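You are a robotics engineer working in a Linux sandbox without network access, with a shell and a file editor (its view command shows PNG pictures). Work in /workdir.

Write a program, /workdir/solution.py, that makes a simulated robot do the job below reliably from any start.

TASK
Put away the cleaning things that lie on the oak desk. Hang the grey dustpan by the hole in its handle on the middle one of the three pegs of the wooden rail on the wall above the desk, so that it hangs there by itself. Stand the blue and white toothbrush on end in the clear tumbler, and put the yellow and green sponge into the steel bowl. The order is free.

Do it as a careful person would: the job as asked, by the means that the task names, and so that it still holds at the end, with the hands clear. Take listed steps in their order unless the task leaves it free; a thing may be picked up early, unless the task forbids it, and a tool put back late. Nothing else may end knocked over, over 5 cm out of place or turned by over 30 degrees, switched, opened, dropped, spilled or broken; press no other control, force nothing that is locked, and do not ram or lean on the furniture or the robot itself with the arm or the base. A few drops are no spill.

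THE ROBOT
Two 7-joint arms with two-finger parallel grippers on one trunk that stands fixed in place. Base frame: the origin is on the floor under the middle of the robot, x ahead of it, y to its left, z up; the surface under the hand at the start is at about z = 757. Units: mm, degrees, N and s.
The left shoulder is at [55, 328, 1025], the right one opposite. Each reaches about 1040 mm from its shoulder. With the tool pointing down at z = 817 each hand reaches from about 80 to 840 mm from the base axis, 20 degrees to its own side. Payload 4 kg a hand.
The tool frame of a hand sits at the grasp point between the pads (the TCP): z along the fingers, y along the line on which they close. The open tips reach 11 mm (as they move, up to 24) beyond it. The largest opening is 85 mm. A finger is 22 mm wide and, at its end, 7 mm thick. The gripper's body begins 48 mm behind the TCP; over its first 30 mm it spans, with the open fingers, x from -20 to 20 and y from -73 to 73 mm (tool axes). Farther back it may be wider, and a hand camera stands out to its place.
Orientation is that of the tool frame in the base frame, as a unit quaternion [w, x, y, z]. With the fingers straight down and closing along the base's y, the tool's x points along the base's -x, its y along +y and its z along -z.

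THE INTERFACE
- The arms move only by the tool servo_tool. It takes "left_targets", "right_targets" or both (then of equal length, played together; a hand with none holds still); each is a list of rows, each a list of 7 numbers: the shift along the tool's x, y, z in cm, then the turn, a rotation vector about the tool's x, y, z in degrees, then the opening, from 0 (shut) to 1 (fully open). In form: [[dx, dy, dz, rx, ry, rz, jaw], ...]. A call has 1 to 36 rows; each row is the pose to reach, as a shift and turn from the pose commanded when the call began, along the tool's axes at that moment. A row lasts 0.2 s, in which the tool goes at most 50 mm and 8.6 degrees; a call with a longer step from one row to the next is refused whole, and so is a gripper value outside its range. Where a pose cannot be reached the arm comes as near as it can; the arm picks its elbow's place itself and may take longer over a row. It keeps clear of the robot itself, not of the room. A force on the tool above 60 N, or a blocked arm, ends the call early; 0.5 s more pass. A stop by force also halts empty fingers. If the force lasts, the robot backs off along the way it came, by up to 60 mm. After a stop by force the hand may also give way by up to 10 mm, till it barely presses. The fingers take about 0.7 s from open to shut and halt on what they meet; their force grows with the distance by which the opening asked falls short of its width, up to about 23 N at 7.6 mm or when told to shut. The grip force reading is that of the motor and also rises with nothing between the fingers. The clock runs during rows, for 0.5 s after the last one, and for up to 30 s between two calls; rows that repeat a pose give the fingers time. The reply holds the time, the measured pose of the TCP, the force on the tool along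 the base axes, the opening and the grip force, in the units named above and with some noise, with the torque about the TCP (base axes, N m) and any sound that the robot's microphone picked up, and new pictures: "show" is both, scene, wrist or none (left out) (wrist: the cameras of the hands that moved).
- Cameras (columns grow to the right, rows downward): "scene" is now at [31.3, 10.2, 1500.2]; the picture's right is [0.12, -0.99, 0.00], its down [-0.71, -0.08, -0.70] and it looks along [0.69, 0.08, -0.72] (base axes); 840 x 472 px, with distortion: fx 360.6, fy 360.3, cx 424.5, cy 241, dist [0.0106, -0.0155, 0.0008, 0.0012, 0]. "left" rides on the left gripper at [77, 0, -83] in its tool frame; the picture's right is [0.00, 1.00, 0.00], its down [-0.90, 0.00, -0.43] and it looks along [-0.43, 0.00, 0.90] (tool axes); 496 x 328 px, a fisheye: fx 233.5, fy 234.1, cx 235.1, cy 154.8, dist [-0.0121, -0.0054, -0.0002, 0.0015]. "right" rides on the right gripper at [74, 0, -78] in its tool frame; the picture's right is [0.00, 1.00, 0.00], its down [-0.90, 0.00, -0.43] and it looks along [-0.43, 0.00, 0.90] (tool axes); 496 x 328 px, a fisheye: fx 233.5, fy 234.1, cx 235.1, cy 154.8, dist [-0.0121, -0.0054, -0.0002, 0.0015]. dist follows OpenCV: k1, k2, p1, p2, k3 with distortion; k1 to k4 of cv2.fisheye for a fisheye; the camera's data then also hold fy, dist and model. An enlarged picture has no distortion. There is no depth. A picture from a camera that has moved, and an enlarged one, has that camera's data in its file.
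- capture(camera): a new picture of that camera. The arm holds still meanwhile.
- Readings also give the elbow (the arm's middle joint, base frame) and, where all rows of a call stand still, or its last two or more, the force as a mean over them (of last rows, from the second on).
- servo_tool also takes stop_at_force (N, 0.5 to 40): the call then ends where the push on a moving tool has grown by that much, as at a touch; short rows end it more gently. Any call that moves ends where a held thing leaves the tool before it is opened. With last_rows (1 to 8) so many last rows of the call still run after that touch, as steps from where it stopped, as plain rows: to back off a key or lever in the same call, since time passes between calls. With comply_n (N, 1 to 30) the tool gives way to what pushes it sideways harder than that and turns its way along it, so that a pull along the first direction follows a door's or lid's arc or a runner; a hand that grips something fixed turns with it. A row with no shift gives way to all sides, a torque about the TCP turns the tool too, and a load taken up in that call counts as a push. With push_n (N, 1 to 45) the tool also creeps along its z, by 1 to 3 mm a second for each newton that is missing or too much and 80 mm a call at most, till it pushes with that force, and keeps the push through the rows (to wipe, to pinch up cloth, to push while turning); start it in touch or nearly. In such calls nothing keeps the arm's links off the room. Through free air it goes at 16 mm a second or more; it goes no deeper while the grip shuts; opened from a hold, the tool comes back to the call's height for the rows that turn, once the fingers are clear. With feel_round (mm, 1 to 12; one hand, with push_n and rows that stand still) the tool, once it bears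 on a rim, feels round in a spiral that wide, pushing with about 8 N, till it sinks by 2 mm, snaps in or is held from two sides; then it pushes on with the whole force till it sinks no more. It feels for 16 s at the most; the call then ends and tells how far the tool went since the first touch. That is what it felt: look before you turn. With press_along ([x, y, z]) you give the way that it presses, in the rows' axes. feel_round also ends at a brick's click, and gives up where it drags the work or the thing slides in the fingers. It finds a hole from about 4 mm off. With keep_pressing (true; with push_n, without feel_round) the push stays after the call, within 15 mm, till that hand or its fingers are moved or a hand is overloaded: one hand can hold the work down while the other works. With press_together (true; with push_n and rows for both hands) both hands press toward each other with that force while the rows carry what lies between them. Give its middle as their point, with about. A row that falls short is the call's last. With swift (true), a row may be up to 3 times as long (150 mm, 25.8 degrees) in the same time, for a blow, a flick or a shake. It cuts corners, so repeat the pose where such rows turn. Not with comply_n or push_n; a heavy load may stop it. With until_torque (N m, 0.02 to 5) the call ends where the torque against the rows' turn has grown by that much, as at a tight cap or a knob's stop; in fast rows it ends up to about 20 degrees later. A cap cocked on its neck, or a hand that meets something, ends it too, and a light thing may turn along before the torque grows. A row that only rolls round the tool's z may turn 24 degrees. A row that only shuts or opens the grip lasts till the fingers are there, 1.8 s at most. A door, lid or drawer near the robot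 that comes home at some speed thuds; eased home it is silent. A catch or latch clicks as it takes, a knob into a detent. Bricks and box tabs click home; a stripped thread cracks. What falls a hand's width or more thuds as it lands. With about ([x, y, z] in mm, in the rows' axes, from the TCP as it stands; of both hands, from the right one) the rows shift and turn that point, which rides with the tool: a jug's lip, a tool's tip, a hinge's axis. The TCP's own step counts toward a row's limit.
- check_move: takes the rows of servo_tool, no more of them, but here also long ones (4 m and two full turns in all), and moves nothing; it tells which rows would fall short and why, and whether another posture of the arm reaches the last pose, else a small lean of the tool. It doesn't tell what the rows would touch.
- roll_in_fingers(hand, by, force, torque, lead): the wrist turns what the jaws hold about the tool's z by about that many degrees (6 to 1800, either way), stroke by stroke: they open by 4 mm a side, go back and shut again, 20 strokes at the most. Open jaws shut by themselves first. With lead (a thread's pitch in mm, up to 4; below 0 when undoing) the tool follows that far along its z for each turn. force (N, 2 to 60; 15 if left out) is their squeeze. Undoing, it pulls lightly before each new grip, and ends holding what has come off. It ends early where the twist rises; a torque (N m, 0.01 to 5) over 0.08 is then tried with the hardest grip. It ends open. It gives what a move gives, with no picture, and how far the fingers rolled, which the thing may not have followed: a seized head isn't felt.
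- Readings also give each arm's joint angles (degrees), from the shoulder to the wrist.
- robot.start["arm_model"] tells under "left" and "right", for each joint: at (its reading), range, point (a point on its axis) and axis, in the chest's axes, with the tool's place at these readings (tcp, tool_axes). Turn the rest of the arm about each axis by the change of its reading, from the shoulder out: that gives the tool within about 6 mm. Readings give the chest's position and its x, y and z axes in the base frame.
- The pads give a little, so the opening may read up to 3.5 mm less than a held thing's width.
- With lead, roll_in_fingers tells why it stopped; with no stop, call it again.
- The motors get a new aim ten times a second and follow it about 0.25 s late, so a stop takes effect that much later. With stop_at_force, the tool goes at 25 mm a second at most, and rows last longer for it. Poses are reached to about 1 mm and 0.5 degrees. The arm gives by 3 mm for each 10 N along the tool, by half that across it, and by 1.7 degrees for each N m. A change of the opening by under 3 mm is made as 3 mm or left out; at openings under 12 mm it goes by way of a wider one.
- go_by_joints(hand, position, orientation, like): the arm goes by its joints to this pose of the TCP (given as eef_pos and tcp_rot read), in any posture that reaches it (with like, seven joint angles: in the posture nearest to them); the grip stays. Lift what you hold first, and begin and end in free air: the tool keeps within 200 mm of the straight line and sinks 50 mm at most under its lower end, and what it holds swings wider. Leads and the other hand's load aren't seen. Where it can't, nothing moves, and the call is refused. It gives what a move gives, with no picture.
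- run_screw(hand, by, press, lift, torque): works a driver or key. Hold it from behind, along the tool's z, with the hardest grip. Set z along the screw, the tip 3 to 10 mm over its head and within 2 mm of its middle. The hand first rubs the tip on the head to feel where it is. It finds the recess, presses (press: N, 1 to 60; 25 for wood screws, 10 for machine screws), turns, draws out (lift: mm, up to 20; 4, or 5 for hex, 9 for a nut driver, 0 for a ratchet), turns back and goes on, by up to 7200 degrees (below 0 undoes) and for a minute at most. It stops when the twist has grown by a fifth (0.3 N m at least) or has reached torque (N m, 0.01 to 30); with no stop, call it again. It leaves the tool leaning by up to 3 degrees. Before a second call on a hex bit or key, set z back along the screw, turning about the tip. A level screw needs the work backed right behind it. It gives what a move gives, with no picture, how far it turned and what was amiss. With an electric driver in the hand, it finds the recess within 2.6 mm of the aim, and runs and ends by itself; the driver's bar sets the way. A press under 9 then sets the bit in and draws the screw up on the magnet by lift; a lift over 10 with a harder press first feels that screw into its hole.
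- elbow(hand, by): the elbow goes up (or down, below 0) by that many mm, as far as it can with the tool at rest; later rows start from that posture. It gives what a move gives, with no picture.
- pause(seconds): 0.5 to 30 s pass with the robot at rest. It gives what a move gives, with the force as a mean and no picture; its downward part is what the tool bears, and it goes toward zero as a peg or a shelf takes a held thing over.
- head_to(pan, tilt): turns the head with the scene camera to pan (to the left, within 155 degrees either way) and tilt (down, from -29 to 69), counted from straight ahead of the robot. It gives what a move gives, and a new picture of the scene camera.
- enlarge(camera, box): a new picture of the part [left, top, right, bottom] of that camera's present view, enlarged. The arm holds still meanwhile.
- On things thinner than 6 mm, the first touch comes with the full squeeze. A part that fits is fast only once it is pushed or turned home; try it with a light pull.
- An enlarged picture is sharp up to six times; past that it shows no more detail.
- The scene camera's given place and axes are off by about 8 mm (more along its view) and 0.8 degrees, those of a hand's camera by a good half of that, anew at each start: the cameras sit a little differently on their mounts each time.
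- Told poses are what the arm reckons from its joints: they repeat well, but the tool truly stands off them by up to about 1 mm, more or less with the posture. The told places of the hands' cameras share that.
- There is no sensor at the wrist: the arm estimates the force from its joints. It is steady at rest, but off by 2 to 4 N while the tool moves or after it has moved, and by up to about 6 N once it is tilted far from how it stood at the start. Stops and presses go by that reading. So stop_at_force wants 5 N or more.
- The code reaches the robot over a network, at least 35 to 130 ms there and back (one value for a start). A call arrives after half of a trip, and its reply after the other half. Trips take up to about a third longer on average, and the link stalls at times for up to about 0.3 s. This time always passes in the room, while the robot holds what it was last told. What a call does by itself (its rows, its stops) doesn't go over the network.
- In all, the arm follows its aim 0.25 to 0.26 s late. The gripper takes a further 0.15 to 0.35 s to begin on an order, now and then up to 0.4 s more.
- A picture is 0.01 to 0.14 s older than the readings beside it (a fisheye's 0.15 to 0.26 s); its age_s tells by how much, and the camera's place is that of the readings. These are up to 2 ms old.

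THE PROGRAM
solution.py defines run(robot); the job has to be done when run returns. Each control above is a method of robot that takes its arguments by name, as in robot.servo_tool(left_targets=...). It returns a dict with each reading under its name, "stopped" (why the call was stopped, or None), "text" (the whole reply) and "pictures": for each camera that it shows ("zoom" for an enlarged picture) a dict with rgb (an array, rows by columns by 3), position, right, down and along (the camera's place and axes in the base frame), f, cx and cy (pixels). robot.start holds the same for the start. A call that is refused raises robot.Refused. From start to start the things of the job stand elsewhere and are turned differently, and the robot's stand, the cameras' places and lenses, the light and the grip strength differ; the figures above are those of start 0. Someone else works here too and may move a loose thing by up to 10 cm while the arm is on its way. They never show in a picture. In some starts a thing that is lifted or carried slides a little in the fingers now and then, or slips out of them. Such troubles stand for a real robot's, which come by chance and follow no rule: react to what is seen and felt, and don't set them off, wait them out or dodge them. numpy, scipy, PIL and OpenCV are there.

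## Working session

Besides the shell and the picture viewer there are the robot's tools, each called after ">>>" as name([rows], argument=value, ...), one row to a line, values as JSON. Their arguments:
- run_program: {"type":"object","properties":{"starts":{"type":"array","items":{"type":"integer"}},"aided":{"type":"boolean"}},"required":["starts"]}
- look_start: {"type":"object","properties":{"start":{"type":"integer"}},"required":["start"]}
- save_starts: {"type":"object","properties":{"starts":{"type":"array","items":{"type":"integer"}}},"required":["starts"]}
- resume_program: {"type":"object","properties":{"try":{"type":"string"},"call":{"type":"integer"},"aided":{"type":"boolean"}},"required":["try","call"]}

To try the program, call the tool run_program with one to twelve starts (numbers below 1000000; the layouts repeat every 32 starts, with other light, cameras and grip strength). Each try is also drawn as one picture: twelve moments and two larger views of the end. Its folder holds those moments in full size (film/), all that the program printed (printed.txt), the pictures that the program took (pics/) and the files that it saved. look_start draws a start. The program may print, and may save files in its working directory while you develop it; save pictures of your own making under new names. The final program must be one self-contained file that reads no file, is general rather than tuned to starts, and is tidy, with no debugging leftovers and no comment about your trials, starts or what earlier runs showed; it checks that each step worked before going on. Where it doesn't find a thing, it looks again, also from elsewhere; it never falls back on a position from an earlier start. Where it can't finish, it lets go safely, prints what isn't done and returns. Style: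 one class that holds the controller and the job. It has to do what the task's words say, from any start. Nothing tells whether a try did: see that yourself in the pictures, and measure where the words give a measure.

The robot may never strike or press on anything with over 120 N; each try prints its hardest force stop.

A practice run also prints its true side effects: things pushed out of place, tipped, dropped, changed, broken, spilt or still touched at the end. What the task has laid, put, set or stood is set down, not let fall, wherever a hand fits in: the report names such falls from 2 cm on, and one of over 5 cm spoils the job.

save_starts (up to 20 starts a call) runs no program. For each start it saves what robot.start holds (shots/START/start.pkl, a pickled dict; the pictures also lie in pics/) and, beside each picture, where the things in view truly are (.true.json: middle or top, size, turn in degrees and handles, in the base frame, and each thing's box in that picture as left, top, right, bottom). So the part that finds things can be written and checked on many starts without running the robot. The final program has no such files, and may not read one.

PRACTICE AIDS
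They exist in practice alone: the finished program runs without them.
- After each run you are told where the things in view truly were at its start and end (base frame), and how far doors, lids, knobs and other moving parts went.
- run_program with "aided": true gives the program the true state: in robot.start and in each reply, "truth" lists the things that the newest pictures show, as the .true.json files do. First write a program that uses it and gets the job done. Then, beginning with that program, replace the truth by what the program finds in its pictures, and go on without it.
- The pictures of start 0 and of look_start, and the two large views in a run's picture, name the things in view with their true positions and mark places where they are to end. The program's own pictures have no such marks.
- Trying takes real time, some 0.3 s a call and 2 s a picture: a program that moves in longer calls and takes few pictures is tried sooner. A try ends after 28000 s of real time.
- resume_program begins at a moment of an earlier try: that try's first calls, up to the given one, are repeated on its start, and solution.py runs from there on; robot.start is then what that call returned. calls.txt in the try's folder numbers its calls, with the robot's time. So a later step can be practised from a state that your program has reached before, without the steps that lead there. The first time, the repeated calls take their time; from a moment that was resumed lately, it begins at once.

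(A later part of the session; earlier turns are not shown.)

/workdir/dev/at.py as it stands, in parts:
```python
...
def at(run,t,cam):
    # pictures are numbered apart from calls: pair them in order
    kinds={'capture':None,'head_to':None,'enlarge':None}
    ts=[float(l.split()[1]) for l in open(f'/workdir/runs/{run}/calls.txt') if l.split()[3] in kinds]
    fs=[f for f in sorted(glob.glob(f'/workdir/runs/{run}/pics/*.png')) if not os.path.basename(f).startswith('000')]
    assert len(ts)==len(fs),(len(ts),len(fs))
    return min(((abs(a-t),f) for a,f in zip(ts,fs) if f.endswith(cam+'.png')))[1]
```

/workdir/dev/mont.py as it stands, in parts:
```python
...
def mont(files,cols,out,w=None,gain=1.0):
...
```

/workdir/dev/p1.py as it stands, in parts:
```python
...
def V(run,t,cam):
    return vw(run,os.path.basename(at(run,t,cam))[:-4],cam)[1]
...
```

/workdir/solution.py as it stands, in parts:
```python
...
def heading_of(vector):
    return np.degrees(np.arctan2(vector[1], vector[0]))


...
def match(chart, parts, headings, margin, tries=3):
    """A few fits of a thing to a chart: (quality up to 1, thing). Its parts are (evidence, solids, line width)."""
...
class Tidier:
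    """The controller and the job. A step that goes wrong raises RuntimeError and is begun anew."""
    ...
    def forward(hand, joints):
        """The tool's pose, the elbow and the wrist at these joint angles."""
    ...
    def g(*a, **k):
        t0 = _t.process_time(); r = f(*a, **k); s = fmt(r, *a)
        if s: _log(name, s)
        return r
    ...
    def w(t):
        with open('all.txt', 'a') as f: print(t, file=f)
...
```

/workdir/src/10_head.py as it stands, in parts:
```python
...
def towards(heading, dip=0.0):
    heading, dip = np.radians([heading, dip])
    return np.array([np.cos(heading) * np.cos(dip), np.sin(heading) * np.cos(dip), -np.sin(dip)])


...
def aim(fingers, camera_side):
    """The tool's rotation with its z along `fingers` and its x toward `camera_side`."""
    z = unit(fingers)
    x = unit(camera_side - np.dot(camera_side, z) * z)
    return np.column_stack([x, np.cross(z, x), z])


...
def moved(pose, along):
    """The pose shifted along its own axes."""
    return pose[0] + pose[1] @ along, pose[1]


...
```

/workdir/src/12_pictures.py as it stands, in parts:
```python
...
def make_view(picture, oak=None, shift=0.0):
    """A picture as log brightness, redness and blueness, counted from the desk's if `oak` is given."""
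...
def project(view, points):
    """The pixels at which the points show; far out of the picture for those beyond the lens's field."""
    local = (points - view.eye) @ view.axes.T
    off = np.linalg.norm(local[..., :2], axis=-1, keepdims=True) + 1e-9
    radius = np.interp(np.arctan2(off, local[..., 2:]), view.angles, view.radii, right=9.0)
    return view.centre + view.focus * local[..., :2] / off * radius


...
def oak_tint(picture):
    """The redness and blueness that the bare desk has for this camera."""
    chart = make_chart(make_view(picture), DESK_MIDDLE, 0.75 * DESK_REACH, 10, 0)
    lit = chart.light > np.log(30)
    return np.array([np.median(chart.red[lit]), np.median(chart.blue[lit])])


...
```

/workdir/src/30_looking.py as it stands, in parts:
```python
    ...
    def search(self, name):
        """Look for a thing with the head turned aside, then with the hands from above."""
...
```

```bash
cd /workdir/runs && cat 022_start71/trace.txt | head -60; awk '$1>100 && $1<175' 022_start71/all.txt
```

```text
 16.8 tumbl h 0.84 [ 454.5 -154.2] 0.0
 22.3 tumbl H 0.77 [ 453.  -136.8] 0.0
 32.3 spong h 0.99 [375.2  69.3] 156.0
 38.1 grip r [368.5  73.  782.5] w44.8 f7
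 44.4 bowl h 0.51 [ 348.  -332.5] 0.0
 50.6 release r [ 352.5 -324.5  786.8] w 44.4
 53.9 area 6730
 55.4 rail 0.93 [ 958.5 -244.2 1224.5]
 62.1 rail 0.96 [ 966.6 -249.5 1222. ]
 67.5 tip [ 900.5 -250.  1227.2] 0.28
 93.1 hole 0.31 [2.9 0.3 2.9]
 93.1 dustp h 0.84 [485.1  99.3] 0.4
101.1 grip r [560.6  99.6 805.2] w22.0 f32
101.1 hole 0.41 [75.6 -0.1  1.7]
120.4 after trouble
124.6 area 0
132.9 tooth h 0.86 [378.9 261.8] 59.0
142.4 grip l [438.7 361.  781. ] w10.5 f33
156.8 tumbl H 0.74 [ 456.  -154.8] 0.0
162.7 release l [ 454.  -161.4  888.8] w 10.5
171.2 area 810
174.1 area 911
184.0 hole 0.28 [-0.2  0.1  1.4]
184.0 dustp h 0.81 [657.4 391. ] -102.0
191.9 grip l [641.2 316.3 805.4] w21.7 f32
201.1 release l [541.3 156.3 805.4] w 21.7
210.3 hole 0.32 [ 1.3 -0.1  2. ]
210.3 dustp h 0.84 [475.8 194.9] -30.0
218.3 grip r [540.9 157.2 805.1] w22.0 f33
218.3 hole 0.42 [74.9  0.   1.5]
235.8 hole 0.98 [75.  -1.   0.5]
237.5   peg err [ 0.8  0.6 -1. ] False [2.1, 0.0, -5.1]
240.9   peg err [ 2.2  0.  -0.5] False [2.0, 0.4, 0.3]
240.9 hole 0.99 [70.9 -1.5  2.4]
242.2 release r [ 924.1 -251.  1150.9] w 21.7
248.7 hole 0.99 [74.5 -0.6 -1.2]
101.1 servo r [560.6  99.6 805.2] z[-0. -0. -1.] w22.0 g32 F[-0.3, 0.4, 0.2] q[ 53  63  35  51 147 -73 -25] 
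101.1 enlarge right
106.6 servo r [560.9  99.6 890.7] z[-0.   0.9 -0.4] w22.0 g33 F[0.9, -3.0, -4.2] q[ 15  54  -2  90  95 -60  48] 
112.7 servo r [ 620.7   49.7 1150.8] z[ 0.4  0.9 -0.2] w0.0 g27 F[1.2, -2.4, -3.5] q[  8  28  -7  95  84 -51 -57] stopped in row 28 (right hand): the held thing left the tool
115.6 go_by r [ 522.6  -61.1 1073.4] z[ 0.1  0.6 -0.8] w0.0 g27 F[1.6, -0.5, -1.5] q[ 38  21  40  92 124 -71 -95] 
118.8 go_by r [ 399.6 -310.3 1130.1] z[ 0. -0. -1.] w0.0 g26 F[1.3, 1.0, -0.7] q[  77   17   97   89  164  -93 -130] 
120.4 servo r [ 399.6 -310.3 1130.1] z[ 0. -0. -1.] w84.7 g0 F[1.3, 1.1, -0.6] q[  76   17   97   89  164  -93 -130] 
121.4 head_to 
124.6 head_to 
125.7 head_to 
132.9 go_by l [433.6 357.5 842.9] z[ 0. -0. -1.] w85.0 g0 F[-0.7, -0.4, -0.3] q[ -4  26   1 117  -1  37 -54] 
132.9 capture left
135.6 servo l [433.7 357.8 842.9] z[ 0. -0. -1.] w28.0 g0 F[-0.5, -0.9, -0.3] q[ -4  26   1 117  -1  37 -54] 
136.8 servo l [437.9 360.4 830.9] z[-0. -0. -1.] w28.0 g0 F[-1.2, 0.0, 1.2] q[ -4  28   1 117  -1  36 -54] 
139.1 servo l [438.2 360.3 786.2] z[ 0.  0. -1.] w28.0 g0 F[0.3, -1.3, -1.0] q[ -4  34   1 119  -1  28 -53] 
140.9 servo l [438.7 360.3 780.3] z[ 0.  0. -1.] w28.3 g1 F[-1.2, 1.3, 5.6] q[ -4  35   1 119  -1  27 -53] 
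142.4 servo l [438.7 361.  781. ] z[-0.  0. -1.] w10.5 g33 F[-1.1, 1.0, 8.0] q[ -4  35   1 119  -1  27 -53] 
144.4 servo l [438.5 359.8 840.1] z[ 0.  0. -1.] w10.5 g33 F[1.3, 0.0, 0.6] q[ -4  27   2 116  -1  37 -53] 
146.0 go_by l [438.3 360.2 920.3] z[ 0.  0. -1.] w10.5 g33 F[-0.9, -0.8, -0.5] q[ -3  18   2 110  -1  52 -53] 
150.1 go_by l [ 755.6  171.2 1045.6] z[ 0.8 -0.3 -0.5] w10.5 g33 F[-1.1, 0.7, -0.4] q[ 10  28   0  99  46 -10 -51] 
155.5 go_by l [ 453.2 -160.8 1073. ] z[-0.2 -0.9 -0.3] w10.5 g33 F[-0.3, -3.6, -0.3] q[ 22  39  -1  88  99 -73 -55] 
156.8 go_by l [ 453.3 -160.8  991.7] z[-0.2 -0.9 -0.3] w10.5 g32 F[-0.1, -2.1, 0.4] q[ 22  46  -2  92  97 -71 -44] 
156.8 capture scene
158.1 servo l [ 454.6 -161.3  979.1] z[-0.2 -0.9 -0.3] w10.5 g33 F[0.9, -2.5, -0.2] q[ 22  47  -3  92  96 -70 -42] 
162.7 servo l [ 454.  -161.4  888.8] z[-0.3 -0.9 -0.3] w10.5 g33 F[1.8, -3.3, 1.6] q[ 22  58  -2  92  93 -70 -32] stopped in row 7 (left hand): the force on the tool changed 
164.1 servo l [ 454.  -161.4  888.8] z[-0.3 -0.9 -0.3] w39.5 g0 F[2.0, -2.9, 0.8] q[ 22  58  -2  92  93 -70 -32] 
165.8 servo l [ 469.9 -104.6  938.5] z[-0.3 -0.9 -0.3] w39.9 g0 F[1.2, -2.7, -0.1] q[ 16  52  -1  93  99 -75 -36] 
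170.1 go_by l [ 399.4  469.6 1130.4] z[-0. -0. -1.] w39.5 g0 F[0.7, -1.5, 0.5] q[ 37  15  79  85 165 -92  11] 
171.2 head_to 
174.1 go_by l [ 455.2 -155.1 1016.3] z[-0.  0. -1.] w39.5 g0 F[-0.8, -0.9, -0.3] q[ 62  50  36  39 153 -96  50] 
174.1 capture left
```

View /workdir/runs/022_start71/film.png

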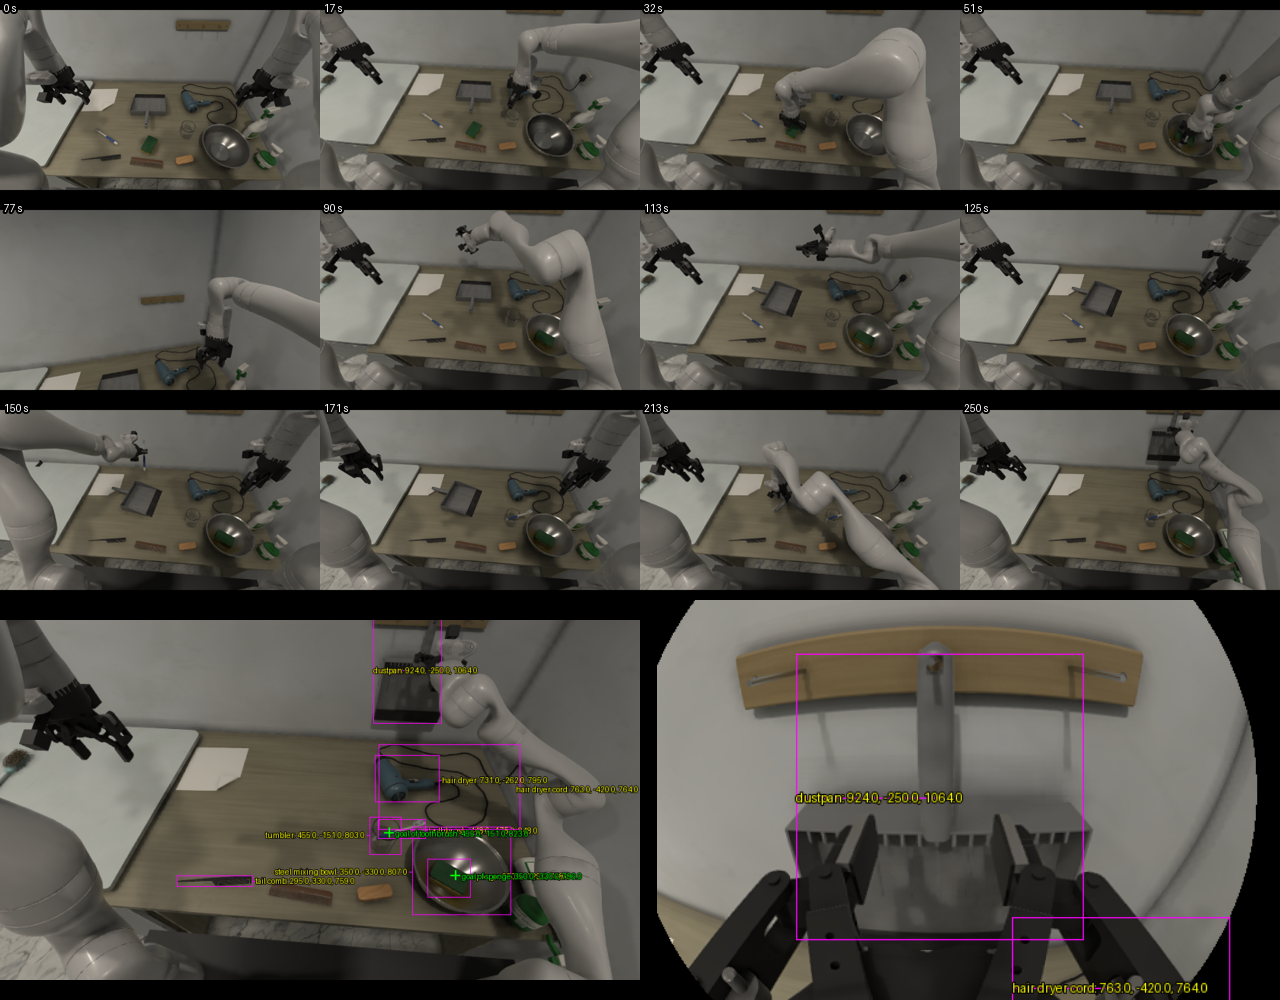

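View /workdir/runs/022_start69/film.png

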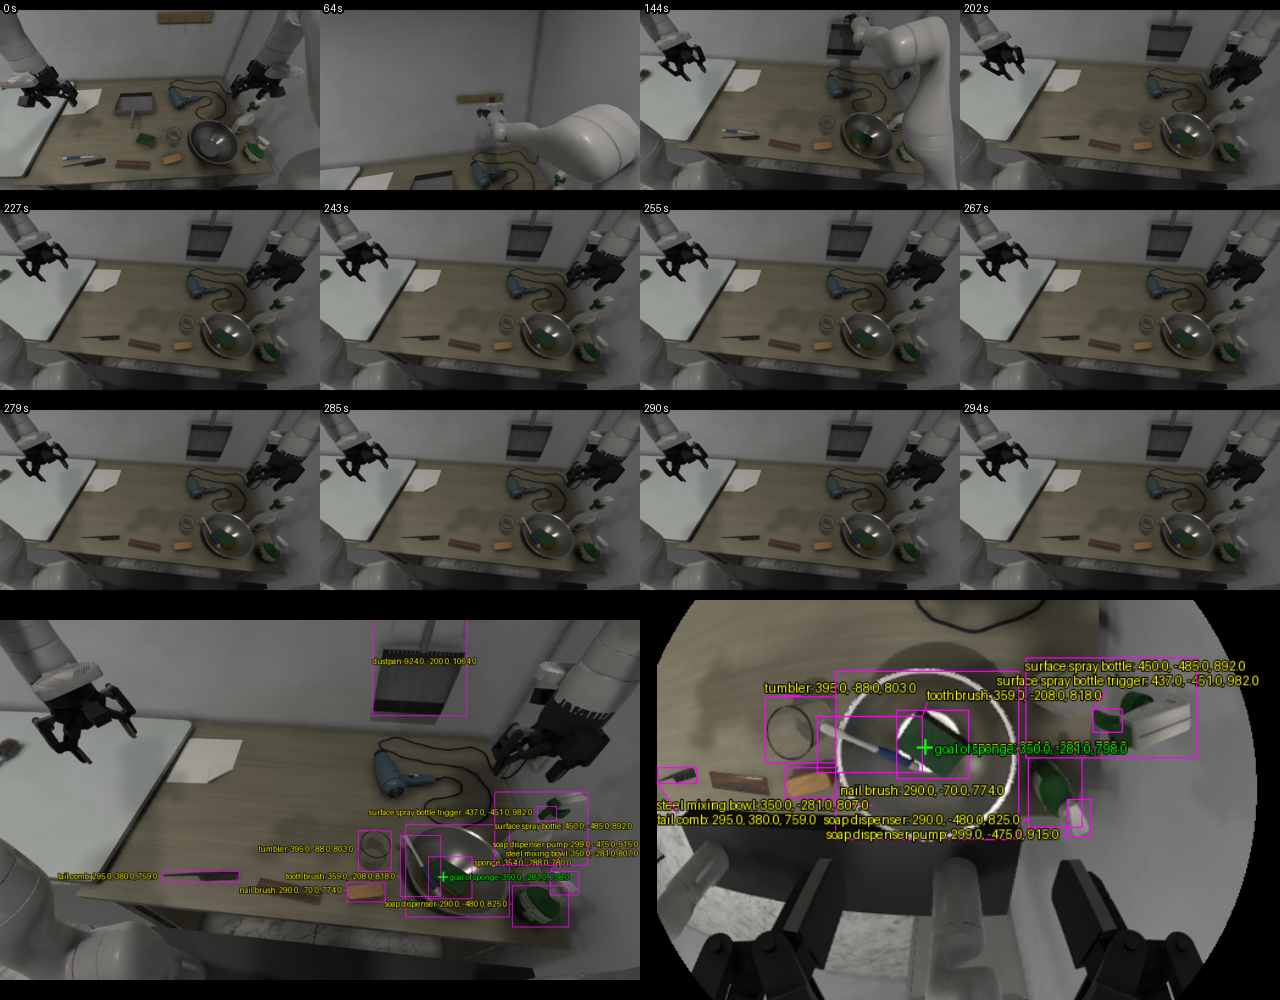

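```bash
cd /workdir/runs && awk '$1>=175' 022_start71/all.txt; ls 022_start71/film 022_start71/pics | tail -30; cat ../dev/mont.py; cat ../dev/at.py ../dev/p1.py
```

```text
177.0 go_by l [ 399.4  470.  1129.7] z[ 0.  0. -1.] w39.5 g0 F[0.1, -0.7, 1.0] q[ 38  15  80  85 165 -92  71] 
178.1 head_to 
180.7 servo l [ 400.2  470.3 1129.6] z[ 0.  0. -1.] w85.0 g0 F[0.0, -0.6, 0.0] q[ 38  15  79  85 165 -92  71] 
184.0 go_by l [638.1 314.5 865.2] z[-0. -0. -1.] w85.0 g0 F[-1.0, 0.2, 0.6] q[ 20  49  38  73 150 -68 121] 
184.0 capture left
186.5 servo l [637.9 314.5 865.4] z[-0. -0. -1.] w55.3 g0 F[-1.0, 0.4, 0.9] q[ 20  49  38  73 150 -68 121] 
187.7 servo l [641.2 316.6 849.6] z[ 0. -0. -1.] w55.3 g0 F[-0.4, 1.4, 0.9] q[ 20  50  37  74 149 -66 122] 
190.0 servo l [641.6 316.8 805. ] z[ 0.  0. -1.] w55.3 g0 F[-1.7, -0.1, 1.9] q[ 19  54  36  76 148 -60 123] 
191.9 servo l [641.2 316.3 805.4] z[-0. -0. -1.] w21.7 g32 F[-1.7, -0.9, 1.2] q[ 19  54  35  75 148 -61 123] 
201.1 servo l [541.3 156.3 805.4] z[-0.  0. -1.] w21.7 g32 F[0.5, -0.6, 0.4] q[ 49  52  52  92 134 -60  47] 
202.5 servo l [541.2 156.7 805.4] z[-0.  0. -1.] w55.3 g0 F[0.5, 0.0, 1.4] q[ 49  52  52  92 134 -59  47] 
204.0 servo l [541.2 156.1 865.5] z[-0.  0. -1.] w55.3 g0 F[-0.2, 0.2, 0.3] q[ 51  47  56  89 138 -66  44] 
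206.2 go_by l [ 399.5  470.  1130.7] z[ 0. -0. -1.] w55.3 g0 F[-0.7, 0.1, 0.9] q[ 37  15  79  85 165 -92  41] 
210.3 go_by r [540.8 156.1 864. ] z[ 0. -0. -1.] w84.7 g0 F[-0.2, 0.0, 0.3] q[ 55  64  37  37 147 -85 -64] 
210.3 capture right
213.0 servo r [541.6 156.2 864.9] z[-0. -0. -1.] w54.9 g0 F[-0.5, 0.1, -0.2] q[ 55  64  37  37 147 -85 -64] 
214.1 servo r [541.4 156.9 850.2] z[-0. -0. -1.] w54.9 g0 F[0.6, 0.1, 0.2] q[ 55  65  37  38 147 -84 -64] 
216.5 servo r [541.2 157.2 804.8] z[-0. -0. -1.] w54.9 g0 F[0.5, 0.4, 0.0] q[ 55  67  35  41 148 -78 -63] 
218.3 servo r [540.9 157.2 805.1] z[-0.  0. -1.] w22.0 g33 F[0.1, 0.5, 0.7] q[ 55  67  34  42 148 -78 -63] 
218.3 enlarge right
224.2 servo r [540.9 156.9 891.3] z[ 0.5  0.8 -0.4] w22.0 g33 F[1.1, -2.9, -4.1] q[ -5  77 -72 111 159  39  -4] 
232.1 servo r [ 718.9  -72.4 1171.8] z[ 0.8  0.6 -0.2] w21.7 g33 F[1.2, -0.8, -6.9] q[ -23   88 -125  103  136   63  -44] 
234.4 servo r [ 821.3 -249.9 1159.9] z[ 1.  -0.  -0.1] w21.7 g33 F[1.5, 0.8, -4.6] q[ -24   88 -119   96  160   80  -59] 
235.8 servo r [ 858.  -249.6 1141.1] z[ 1.  -0.  -0.1] w21.7 g33 F[1.0, 0.6, -5.9] q[ -22   90 -118   90  163   74  -58] 
235.8 enlarge right
237.5 servo r [ 869.1 -251.  1156.2] z[ 1.  -0.  -0.1] w21.7 g32 F[2.1, 0.0, -5.1] q[ -22   88 -118   86  161   72  -57] 
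240.9 servo r [ 924.  -251.  1150.9] z[ 1.   0.  -0.1] w21.7 g33 F[2.0, 0.4, 0.3] q[ -18   88 -118   74  161   63  -54] 
240.9 enlarge right
242.2 servo r [ 924.1 -251.  1150.9] z[ 1.   0.  -0.1] w21.7 g33 F[2.8, 0.5, 1.9] q[ -18   88 -118   74  161   62  -54] 
244.4 servo r [ 924.1 -251.1 1150.7] z[ 1.   0.  -0.1] w54.9 g0 F[1.6, -0.1, -2.7] q[ -18   88 -118   74  161   62  -54] 
246.2 servo r [ 844.8 -251.3 1157.7] z[ 1.   0.  -0.1] w55.3 g0 F[1.2, -1.0, -3.1] q[ -23   88 -118   91  160   75  -58] 
248.7 pause 
248.7 enlarge right
250.1 servo l [ 399.9  470.1 1130.3] z[-0.  0. -1.] w85.0 g0 F[-0.5, -0.2, -0.1] q[ 37  15  79  85 165 -92  41] 
063_zoom.json
063_zoom.png
072_scene.json
072_scene.png
073_scene.json
073_scene.png
074_scene.json
074_scene.png
077_left.json
077_left.png
090_scene.json
090_scene.png
097_scene.json
097_scene.png
099_left.json
099_left.png
101_scene.json
101_scene.png
104_left.json
104_left.png
116_right.json
116_right.png
122_zoom.json
122_zoom.png
128_zoom.json
128_zoom.png
131_zoom.json
131_zoom.png
137_zoom.json
137_zoom.png
import sys,cv2,numpy as np
def mont(files,cols,out,w=None,gain=1.0):
    ims=[cv2.imread(f) if isinstance(f,str) else f for f in files]
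    if w: ims=[cv2.resize(i,(w,int(i.shape[0]*w/i.shape[1])),interpolation=cv2.INTER_AREA if w<i.shape[1] else cv2.INTER_CUBIC) for i in ims]
    H=max(i.shape[0] for i in ims);W=max(i.shape[1] for i in ims)
    rows=(len(ims)+cols-1)//cols
    M=np.zeros((rows*H,cols*W,3),np.uint8)
    for k,i in enumerate(ims):
        r,c=divmod(k,cols); M[r*H:r*H+i.shape[0],c*W:c*W+i.shape[1]]=np.clip(i.astype(float)*gain,0,255)
    cv2.imwrite(out,M)
if __name__=='__main__':
    mont(sys.argv[4:],int(sys.argv[1]),'/workdir/dev/v.png',int(sys.argv[2]) or None,float(sys.argv[3]))
import json,glob,os
def at(run,t,cam):
    # pictures are numbered apart from calls: pair them in order
    kinds={'capture':None,'head_to':None,'enlarge':None}
    ts=[float(l.split()[1]) for l in open(f'/workdir/runs/{run}/calls.txt') if l.split()[3] in kinds]
    fs=[f for f in sorted(glob.glob(f'/workdir/runs/{run}/pics/*.png')) if not os.path.basename(f).startswith('000')]
    assert len(ts)==len(fs),(len(ts),len(fs))
    return min(((abs(a-t),f) for a,f in zip(ts,fs) if f.endswith(cam+'.png')))[1]
from h1 import *
from at import at
def V(run,t,cam):
    return vw(run,os.path.basename(at(run,t,cam))[:-4],cam)[1]
if __name__=='__main__':
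  ims=[]
  for t in (191,243):
    v=V('021_start39',t,'left'); tr=S.Thing(np.array([702,250.])-157*S.towards(-32)[:2],-32)
    ch=S.make_chart(v,tr.xy+100*S.towards(-32)[:2],np.full(2,250),1.5,45); signs=np.where(ch.light>0.75,-1,S.greyness(ch))
    parts=[(signs,[S.PAN_BODY],0),(signs,[S.PAN_HANDLE],0)]
    print([(round(q,2),x.xy.round(),round(x.heading)) for q,x in S.match(ch,parts,range(0,360,6),12,6)],[S.agreement(ch,p,tr,12) for p in parts])
    b=S.outline(ch,[S.PAN_BODY],tr,1.5)+S.outline(ch,[S.PAN_HANDLE],tr,1.5)
    for m in (signs*127+128,np.nan_to_num(ch.light)*127+128,np.nan_to_num(ch.blue)*400+60):
        im=np.dstack([np.clip(m,0,255)]*3).astype(np.uint8); im[b>0]=(0,0,255); ims.append(im)
  mont(ims,3,'v.png')
```

```bash
cd /workdir && python3 -c "
import cv2
a=cv2.imread('runs/022_start69/pics/112_scene.png'); print(a.shape)
b=cv2.resize(a[130:400,330:700],None,fx=3,fy=3,interpolation=cv2.INTER_CUBIC)
cv2.imwrite('dev/v.png',cv2.convertScaleAbs(b,alpha=1.8))"
```

```text
(472, 840, 3)
```

View /workdir/dev/v.png

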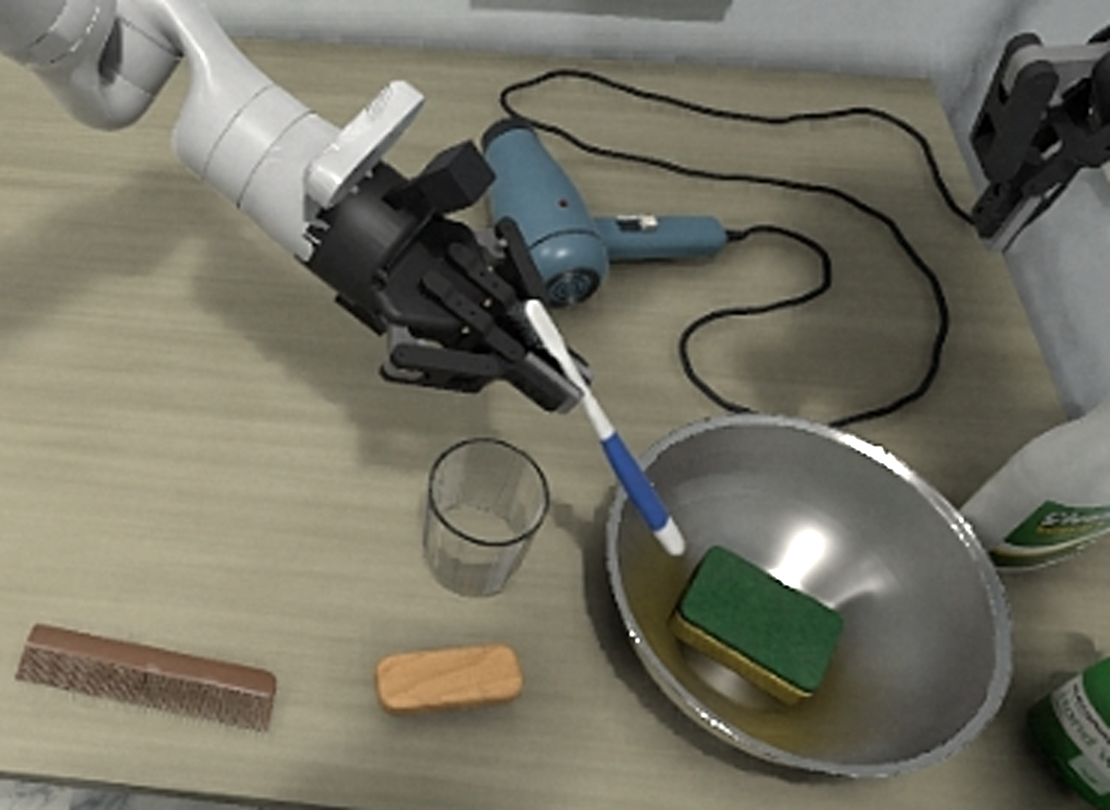

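```bash
cd /workdir && cat > dev/e1.py <<'E'
import sys,re,glob,numpy as np
sys.path.insert(0,'/workdir')
import solution as S
np.set_printoptions(precision=0,suppress=True,linewidth=200)
def rows(f):
    for l in open(f):
        m=re.match(r'\s*([\d.]+) (\w+) (\w) \[(.*?)\] z\[(.*?)\] w([\d.]+) g(\S+) F\[(.*?)\] q\[(.*?)\]',l)
        if m: yield float(m[1]),m[2],m[3],np.array(m[4].split(),float),np.array(m[5].split(),float),float(m[6]),float(m[7]),np.array(m[9].split(),float)
if __name__=='__main__':
  for f in sorted(glob.glob('/workdir/runs/*/all.txt')):
    R=list(rows(f))
    for i,r in enumerate(R[:-3]):
        if r[2]=='r' and 20<r[5]<24 and r[6]>15 and r[3][2]<815 and R[i+1][3][2]>850:
            hd=S.heading_of(-S.Tidier.forward('right',r[7])[0][1][:,0])
            print(f.split('/')[-2],r[3][:2],'%.0f'%hd,R[i+1][7],'elb',*[S.Tidier.forward('right',R[i+k][7])[1][1:] for k in (0,1,2,3)])
E
python3 dev/e1.py; head -30 dev/aik.py
```

```text
019_start14 [521. 160.] -0 [ 20.  52.  -6.  94.  88. -52.  52.] elb [  -6. 1203.] [-216. 1284.] [-260. 1406.] [-157. 1365.]
019_start15 [562. 134.] -1 [ 17.  55.  -5.  88.  94. -55.  47.] elb [ -20. 1189.] [-228. 1266.] [-250. 1389.] [-141. 1338.]
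019_start17 [511. 183.] -1 [ 22.  53.  -9.  94.  86. -49.  53.] elb [   3. 1189.] [-203. 1278.] [-268. 1397.] [-144. 1338.]
019_start18 [519. 178.] -0 [ 21.  53.  -8.  92.  88. -50.  51.] elb [  -1. 1189.] [-209. 1278.] [-257. 1406.] [-160. 1365.]
019_start19 [559. 150.] -1 [ 19.  54.  -5.  88.  92. -53.  47.] elb [ -15. 1176.] [-218. 1272.] [-280. 1406.] [-194. 1378.]
019_start20 [542. 155.] -2 [ 18.  53.  -8.  92.  87. -50.  52.] elb [  -8. 1189.] [-225. 1278.] [-251. 1403.] [-160. 1365.]
019_start21 [498. 190.] -0 [ 23.  52.  -9.  95.  84. -48.  54.] elb [   6. 1189.] [-199. 1284.] [-234. 1403.] [-119. 1347.]
019_start22 [570. 109.] -0 [ 15.  54.  -4.  88.  95. -57.  47.] elb [ -28. 1203.] [-241. 1272.] [-280. 1393.] [-177. 1352.]
019_start23 [539. 161.] 0 [ 20.  54.  -7.  90.  90. -52.  49.] elb [  -6. 1183.] [-213. 1272.] [-251. 1403.] [-151. 1365.]
019_start24 [569. 129.] 0 [ 17.  55.  -5.  86.  95. -56.  45.] elb [ -24. 1189.] [-228. 1266.] [-273. 1393.] [-181. 1352.]
019_start25 [522. 178.] -1 [ 21.  53.  -9.  93.  86. -49.  53.] elb [   2. 1183.] [-209. 1278.] [-260. 1406.] [-160. 1365.]
019_start27 [608.  78.] -0 [ 11.  57.  -3.  81. 100. -62.  43.] elb [ -46. 1189.] [-262. 1254.] [-275. 1389.] [-177. 1352.]
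021_start28 [559. 132.] 1 [ 17.  54.  -5.  88.  94. -55.  47.] elb [ -18. 1196.] [-229. 1272.] [-254. 1403.] [-157. 1365.]
021_start29 [500. 190.] 0 [ 23.  52.  -9.  95.  84. -48.  54.] elb [   4. 1196.] [-199. 1284.] [-240. 1403.] [-116. 1347.]
021_start30 [560. 151.] 1 [ 18.  55.  -7.  86.  94. -53.  46.] elb [ -15. 1176.] [-222. 1266.] [-277. 1406.] [-198. 1378.]
021_start31 [570. 109.] 0 [ 15.  54.  -4.  88.  95. -58.  48.] elb [ -26. 1196.] [-241. 1272.] [-269. 1393.] [-174. 1347.]
021_start32 [540. 160.] 0 [ 19.  54.  -7.  90.  90. -52.  50.] elb [  -6. 1183.] [-218. 1272.] [-248. 1403.] [-154. 1365.]
021_start33 [570. 130.] -0 [ 16.  55.  -5.  86.  95. -56.  46.] elb [ -22. 1183.] [-234. 1266.] [-273. 1393.] [-174. 1347.]
021_start35 [490. 196.] -1 [ 24.  52.  -9.  96.  82. -47.  55.] elb [  13. 1189.] [-194. 1284.] [-276. 1400.] [-155. 1343.]
021_start36 [519. 162.] 0 [ 20.  53.  -6.  94.  88. -52.  52.] elb [  -3. 1196.] [-214. 1278.] [-260. 1406.] [-154. 1365.]
021_start37 [538. 152.] -1 [ 19.  53.  -6.  91.  90. -53.  51.] elb [ -10. 1196.] [-220. 1278.] [-279. 1409.] [-198. 1378.]
021_start39 [560. 101.] -0 [ 15.  54.  -3.  91.  94. -58.  50.] elb [ -23. 1209.] [-241. 1272.] [-288. 1328.] [-198. 1393.]
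021_start40 [523. 159.] -0 [ 20.  53.  -7.  93.  89. -52.  52.] elb [  -6. 1203.] [-214. 1278.] [-260. 1406.] [-157. 1365.]
021_start42 [569. 111.] 0 [ 15.  54.  -4.  88.  95. -58.  47.] elb [ -28. 1203.] [-241. 1272.] [-281. 1397.] [-177. 1352.]
022_start64 [521. 178.] 2 [ 21.  54.  -8.  91.  89. -50.  51.] elb [  -1. 1189.] [-207. 1272.] [-257. 1406.] [-157. 1365.]
022_start65 [591. 104.] 1 [ 14.  56.  -3.  84.  98. -59.  44.] elb [ -30. 1183.] [-245. 1260.] [-267. 1389.] [-170. 1347.]
022_start66 [554. 134.] 1 [ 17.  54.  -5.  89.  94. -55.  48.] elb [ -18. 1196.] [-229. 1272.] [-251. 1403.] [-151. 1365.]
022_start67 [489. 200.] -0 [ 24.  52.  -9.  96.  82. -47.  55.] elb [  10. 1189.] [-194. 1284.] [-273. 1400.] [-148. 1338.]
022_start69 [555. 128.] -0 [ 16.  54.  -6.  90.  93. -54.  49.] elb [ -20. 1203.] [-235. 1272.] [-279. 1409.] [-198. 1382.]
022_start71 [561. 100.] 0 [ 15.  54.  -2.  90.  95. -60.  48.] elb [ -30. 1216.] [-241. 1272.] [-302. 1397.] [-236. 1418.]
022_start71 [541. 157.] -31 [ -5.  77. -72. 111. 159.  39.  -4.] elb [ -12. 1189.] [-365. 1120.] [-493. 1040.] [-500. 1040.]
022_start74 [509. 183.] -0 [ 22.  52.  -8.  95.  84. -49.  54.] elb [   3. 1189.] [-205. 1284.] [-291. 1403.] [-192. 1357.]
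022_start77 [538. 161.] 2 [ 19.  54.  -7.  89.  92. -53.  49.] elb [  -8. 1189.] [-218. 1272.] [-245. 1403.] [-154. 1365.]
import sys; sys.path.insert(0,'/workdir/dev')
from base import *
SH={'left':np.array([60,329,1025.]),'right':np.array([60,-329,1025.])}
SG={'left':np.array([-1,1,1,1,1,1,1]),'right':np.array([1,1,-1,1,-1,1,-1])}
L1,L2,L3=420.8,314.4,309.5
def Rz(a): return rot([0,0,1],a)
def Ry(a): return rot([0,1,0],a)
def aik(h,p,R,sw=0,flip=False):
    W=p-L3*R[:,2]-SH[h]; d=np.linalg.norm(W)
    if d>L1+L2: return None
    u=W/d; up=unit(np.array([0,0,1])-u[2]*u); a=(L1**2-L2**2+d*d)/(2*d)
    E=a*u+np.sqrt(L1**2-a*a)*(rot(u,sw)@up)
    q1=np.degrees(np.arctan2(E[1],E[0])); q2=np.degrees(np.arccos(E[2]/L1))
    if abs(q1)>110: q1-=np.sign(q1)*180; q2=-q2
    M=Rz(q1)@Ry(q2); f=M.T@(W-E); q3=np.degrees(np.arctan2(f[1],f[0])); q4=np.degrees(np.arccos(f[2]/L2))
    N=(M@Rz(q3)@Ry(q4)).T@R@Rz(180); s=-1 if flip else 1
    q=np.array([q1,q2,q3,q4,np.degrees(np.arctan2(s*N[1,2],s*N[0,2])),s*np.degrees(np.arccos(N[2,2])),np.degrees(np.arctan2(s*N[2,1],-s*N[2,0]))])
    return q*SG[h]
def afk(h,q):
    q=q*SG[h]; M=Rz(q[0])@Ry(q[1]); E=SH[h]+L1*M[:,2]; M=M@Rz(q[2])@Ry(q[3]); W=E+L2*M[:,2]; M=M@Rz(q[4])@Ry(q[5])@Rz(q[6]+180)
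    return W+L3*M[:,2],M,E,W
if __name__=='__main__':
    st=pickle.load(open('/workdir/shots/0/start.pkl','rb')); A=Arm(st,'right')
    for G in ([560,100],[470,230]):
      for sw in (0,20,-20):
        print('G',G,'sw',sw)
        for f in (0,20,40,55,70):
            p=np.array([*G,757+122*np.sin(np.radians(f))+48*np.cos(np.radians(f))]);R=rot([1,0,0],f)@down(180)
            q=aik('right',p,R,sw); t,Q,_,_=A.fk(q); print(' ',f,q,t-p,afk('right',q)[2])
    for p,z in (([560,100,1120],[0,1,-.36]),([600,50,1130],[1,1,-.5]),([700,-50,1140],[1,.5,-.5]),([780,-150,1150],[1,0,-.12]),([925,-150,1143],[1,0,-.12]),([975,-200,1143],[1,0,-.12]),([925,-250,1143],[1,0,-.12]),([925,-100,1143],[1,0,-.12])):
```

```bash
cd /workdir && cat dev/h1.py | head -30; cat > dev/g1.py <<'E'
import sys; sys.path.insert(0,'/workdir/dev')
from p1 import *
from e1 import rows
import glob,re
def cases():
    for f in sorted(glob.glob('/workdir/runs/*/all.txt')):
        run=f.split('/')[-2]
        if run[:3]=='020': continue
        tr=open(f.replace('all','trace')).read()
        g=lambda k: np.array(re.search(r'tumbl %s \S+ \[(.*?)\]'%k,tr)[1].split(),float)
        err=np.r_[g('h')-g('H'),0]
        R=list(rows(f))
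        for l in open(f):
            if 'capture scene' in l:
                t=float(l.split()[0]); r=[x for x in R if x[0]<=t][-1]
                if 5<r[5]<17 and r[6]>10:
                    v=V(run,t,'scene'); v=v._replace(eye=v.eye+err)
                    hand={'l':'left','r':'right'}[r[2]]
                    z=S.Tidier.forward(hand,r[7])[0][1][:,2]; z=S.towards(round(S.heading_of(z)/15)*15,17)
                    yield run,t,hand,v,(r[3],S.aim(z,S.Z)),r[5]
if __name__=='__main__':
    ims=[]
    for run,t,hand,v,pose,w in cases():
        im=cv2.imread(at(run,t,'scene')); c=S.project(v,S.moved(pose,(-60,0,20))[0]).astype(int)
        im=cv2.resize(cv2.getRectSubPix(im,(110,110),tuple(map(float,c))),None,fx=1.6,fy=1.6,interpolation=cv2.INTER_CUBIC)
        im=cv2.convertScaleAbs(im,alpha=130/im.mean())
        cv2.putText(im,'%s %s %.0f w%.1f'%(run[9:],hand[0],S.heading_of(pose[1][:,2]),w),(2,12),0,0.45,(0,0,255),1); ims.append(im)
    print(len(ims)); mont(ims,8,'/workdir/dev/v.png')
E
cd dev && python3 g1.py
```

```text
from v4 import *
from mont import mont
def vw(run,f,cam='right'):
    p=f'../runs/{run}/pics/'; c=ld(p+f+'.png'); c0=ld(p+f'000_{cam}.png'); e=S.mount_error(S.make_view(c0),pose_of(c0,cam),85.2); pose=pose_of(c,cam)
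    return c,S.make_view(c,oak_of(c0),pose[1]@e),pose
if __name__=='__main__':
  ims=[]
  for run,f in (('011_start7','031_right'),('011_start7','046_right'),('011_start7','047_zoom'),('011_start6','050_right'),('011_start6','065_right'),('011_start6','066_zoom')):
    c,v,pose=vw(run,f); s=0.125; ys,xs=np.meshgrid(np.arange(-18,18,s),np.arange(98,0,-s)); P=pose[0]+np.dstack([xs,ys,np.full_like(xs,-0.5)])@pose[1].T
    uv=S.project(v,P).astype(np.float32); im=cv2.remap(c['rgb'][...,::-1].copy(),uv,None,cv2.INTER_CUBIC)
    for x in range(0,98,5):
        r=int((98-x)/s); cv2.line(im,(0,r),(10,r),(0,0,255)); cv2.putText(im,str(x),(12,r+4),0,0.4,(0,0,255))
        for y in (-10,0,10): cv2.circle(im,(int((y+18)/s),r),1,(0,255,255),-1)
    ims.append(im)
    L=S.sample(v,P); g=np.sqrt(sum(cv2.Sobel(cv2.GaussianBlur(np.nan_to_num(l),(0,0),2),-1,1,0)**2 for l in L))
    out=[]
    for x in (87,85,83,81,79,77,75,70,65,60,50,40,30,20):
        r=int((98-x)/s); row=g[r-2:r+3].mean(0); lo=0 if x>80 else 8; Y=ys[0]
        a=Y[np.argmax(row*((Y<-lo)&(Y>-14)))]; b=Y[np.argmax(row*((Y>lo)&(Y<14)))]; out.append('%d:%.1f(%.1f)'%(x,(b-a)/2,(a+b)/2))
    print(run,f,pose[1].T@(v.eye-pose[0]),*out)
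  mont(ims,6,'v.png',None,1.3)Traceback (most recent call last):
  File "/workdir/dev/g1.py", line 23, in <module>
    for run,t,hand,v,pose,w in cases():
                               ~~~~~^^
  File "/workdir/dev/g1.py", line 11, in cases
    err=np.r_[g('h')-g('H'),0]
                     ~^^^^^
  File "/workdir/dev/g1.py", line 10, in <lambda>
    g=lambda k: np.array(re.search(r'tumbl %s \S+ \[(.*?)\]'%k,tr)[1].split(),float)
                         ~~~~~~~~~~~~~~~~~~~~~~~~~~~~~~~~~~~~~~~~~^^^
TypeError: 'NoneType' object is not subscriptable
```

View /workdir/dev/v.png

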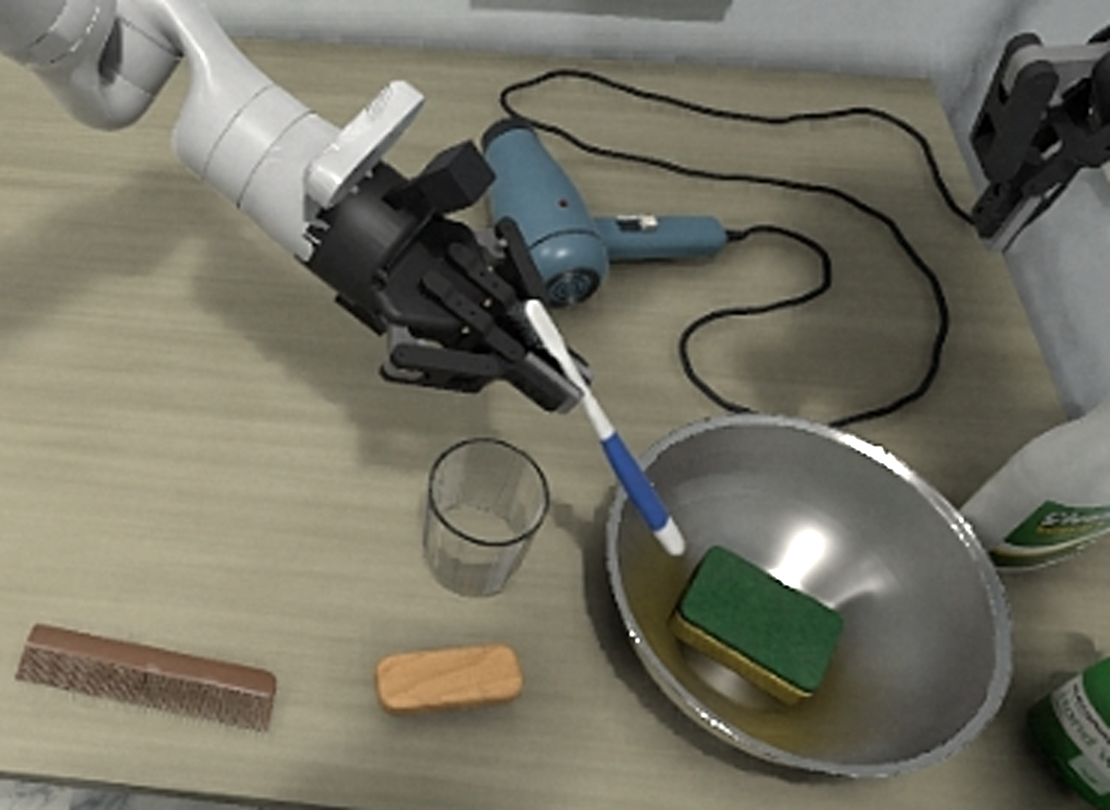

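```bash
cd /workdir/dev && sed -i "s/if run\[:3\]=='020': continue/if run[:3] in ('015','016','017','018','020'): continue/" g1.py && python3 g1.py
```

```text
Traceback (most recent call last):
  File "/workdir/dev/g1.py", line 23, in <module>
    for run,t,hand,v,pose,w in cases():
                               ~~~~~^^
  File "/workdir/dev/g1.py", line 17, in cases
    v=V(run,t,'scene'); v=v._replace(eye=v.eye+err)
  File "/workdir/dev/p1.py", line 4, in V
    return vw(run,os.path.basename(at(run,t,cam))[:-4],cam)[1]
           ~~^^^^^^^^^^^^^^^^^^^^^^^^^^^^^^^^^^^^^^^^^^^^^^
  File "/workdir/dev/h1.py", line 4, in vw
    p=f'../runs/{run}/pics/'; c=ld(p+f+'.png'); c0=ld(p+f'000_{cam}.png'); e=S.mount_error(S.make_view(c0),pose_of(c0,cam),85.2); pose=pose_of(c,cam)
                                                                                                           ~~~~~~~^^^^^^^^
  File "/workdir/dev/v4.py", line 7, in pose_of
    j=job(S,k); p,R=j.pose(hand); c0=j.state['pictures'][hand]; A0=np.array([c0[n] for n in('right','down','along')]).T; A=np.array([c[n] for n in('right','down','along')]).T
                    ~~~~~~^^^^^^
  File "sol", line 521, in pose
KeyError: 'scene_tcp_rot'
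```

```bash
cd /workdir/dev && python3 - <<'E'
s=open('g1.py').read()
s=s.replace("v=V(run,t,'scene'); v=v._replace(eye=v.eye+err)","v=S.make_view(ld(at(run,t,'scene')),S.oak_tint(ld(f'/workdir/runs/{run}/pics/000_scene.png')),err)")
open('g1.py','w').write(s)
E
python3 g1.py
```

```text
32
```

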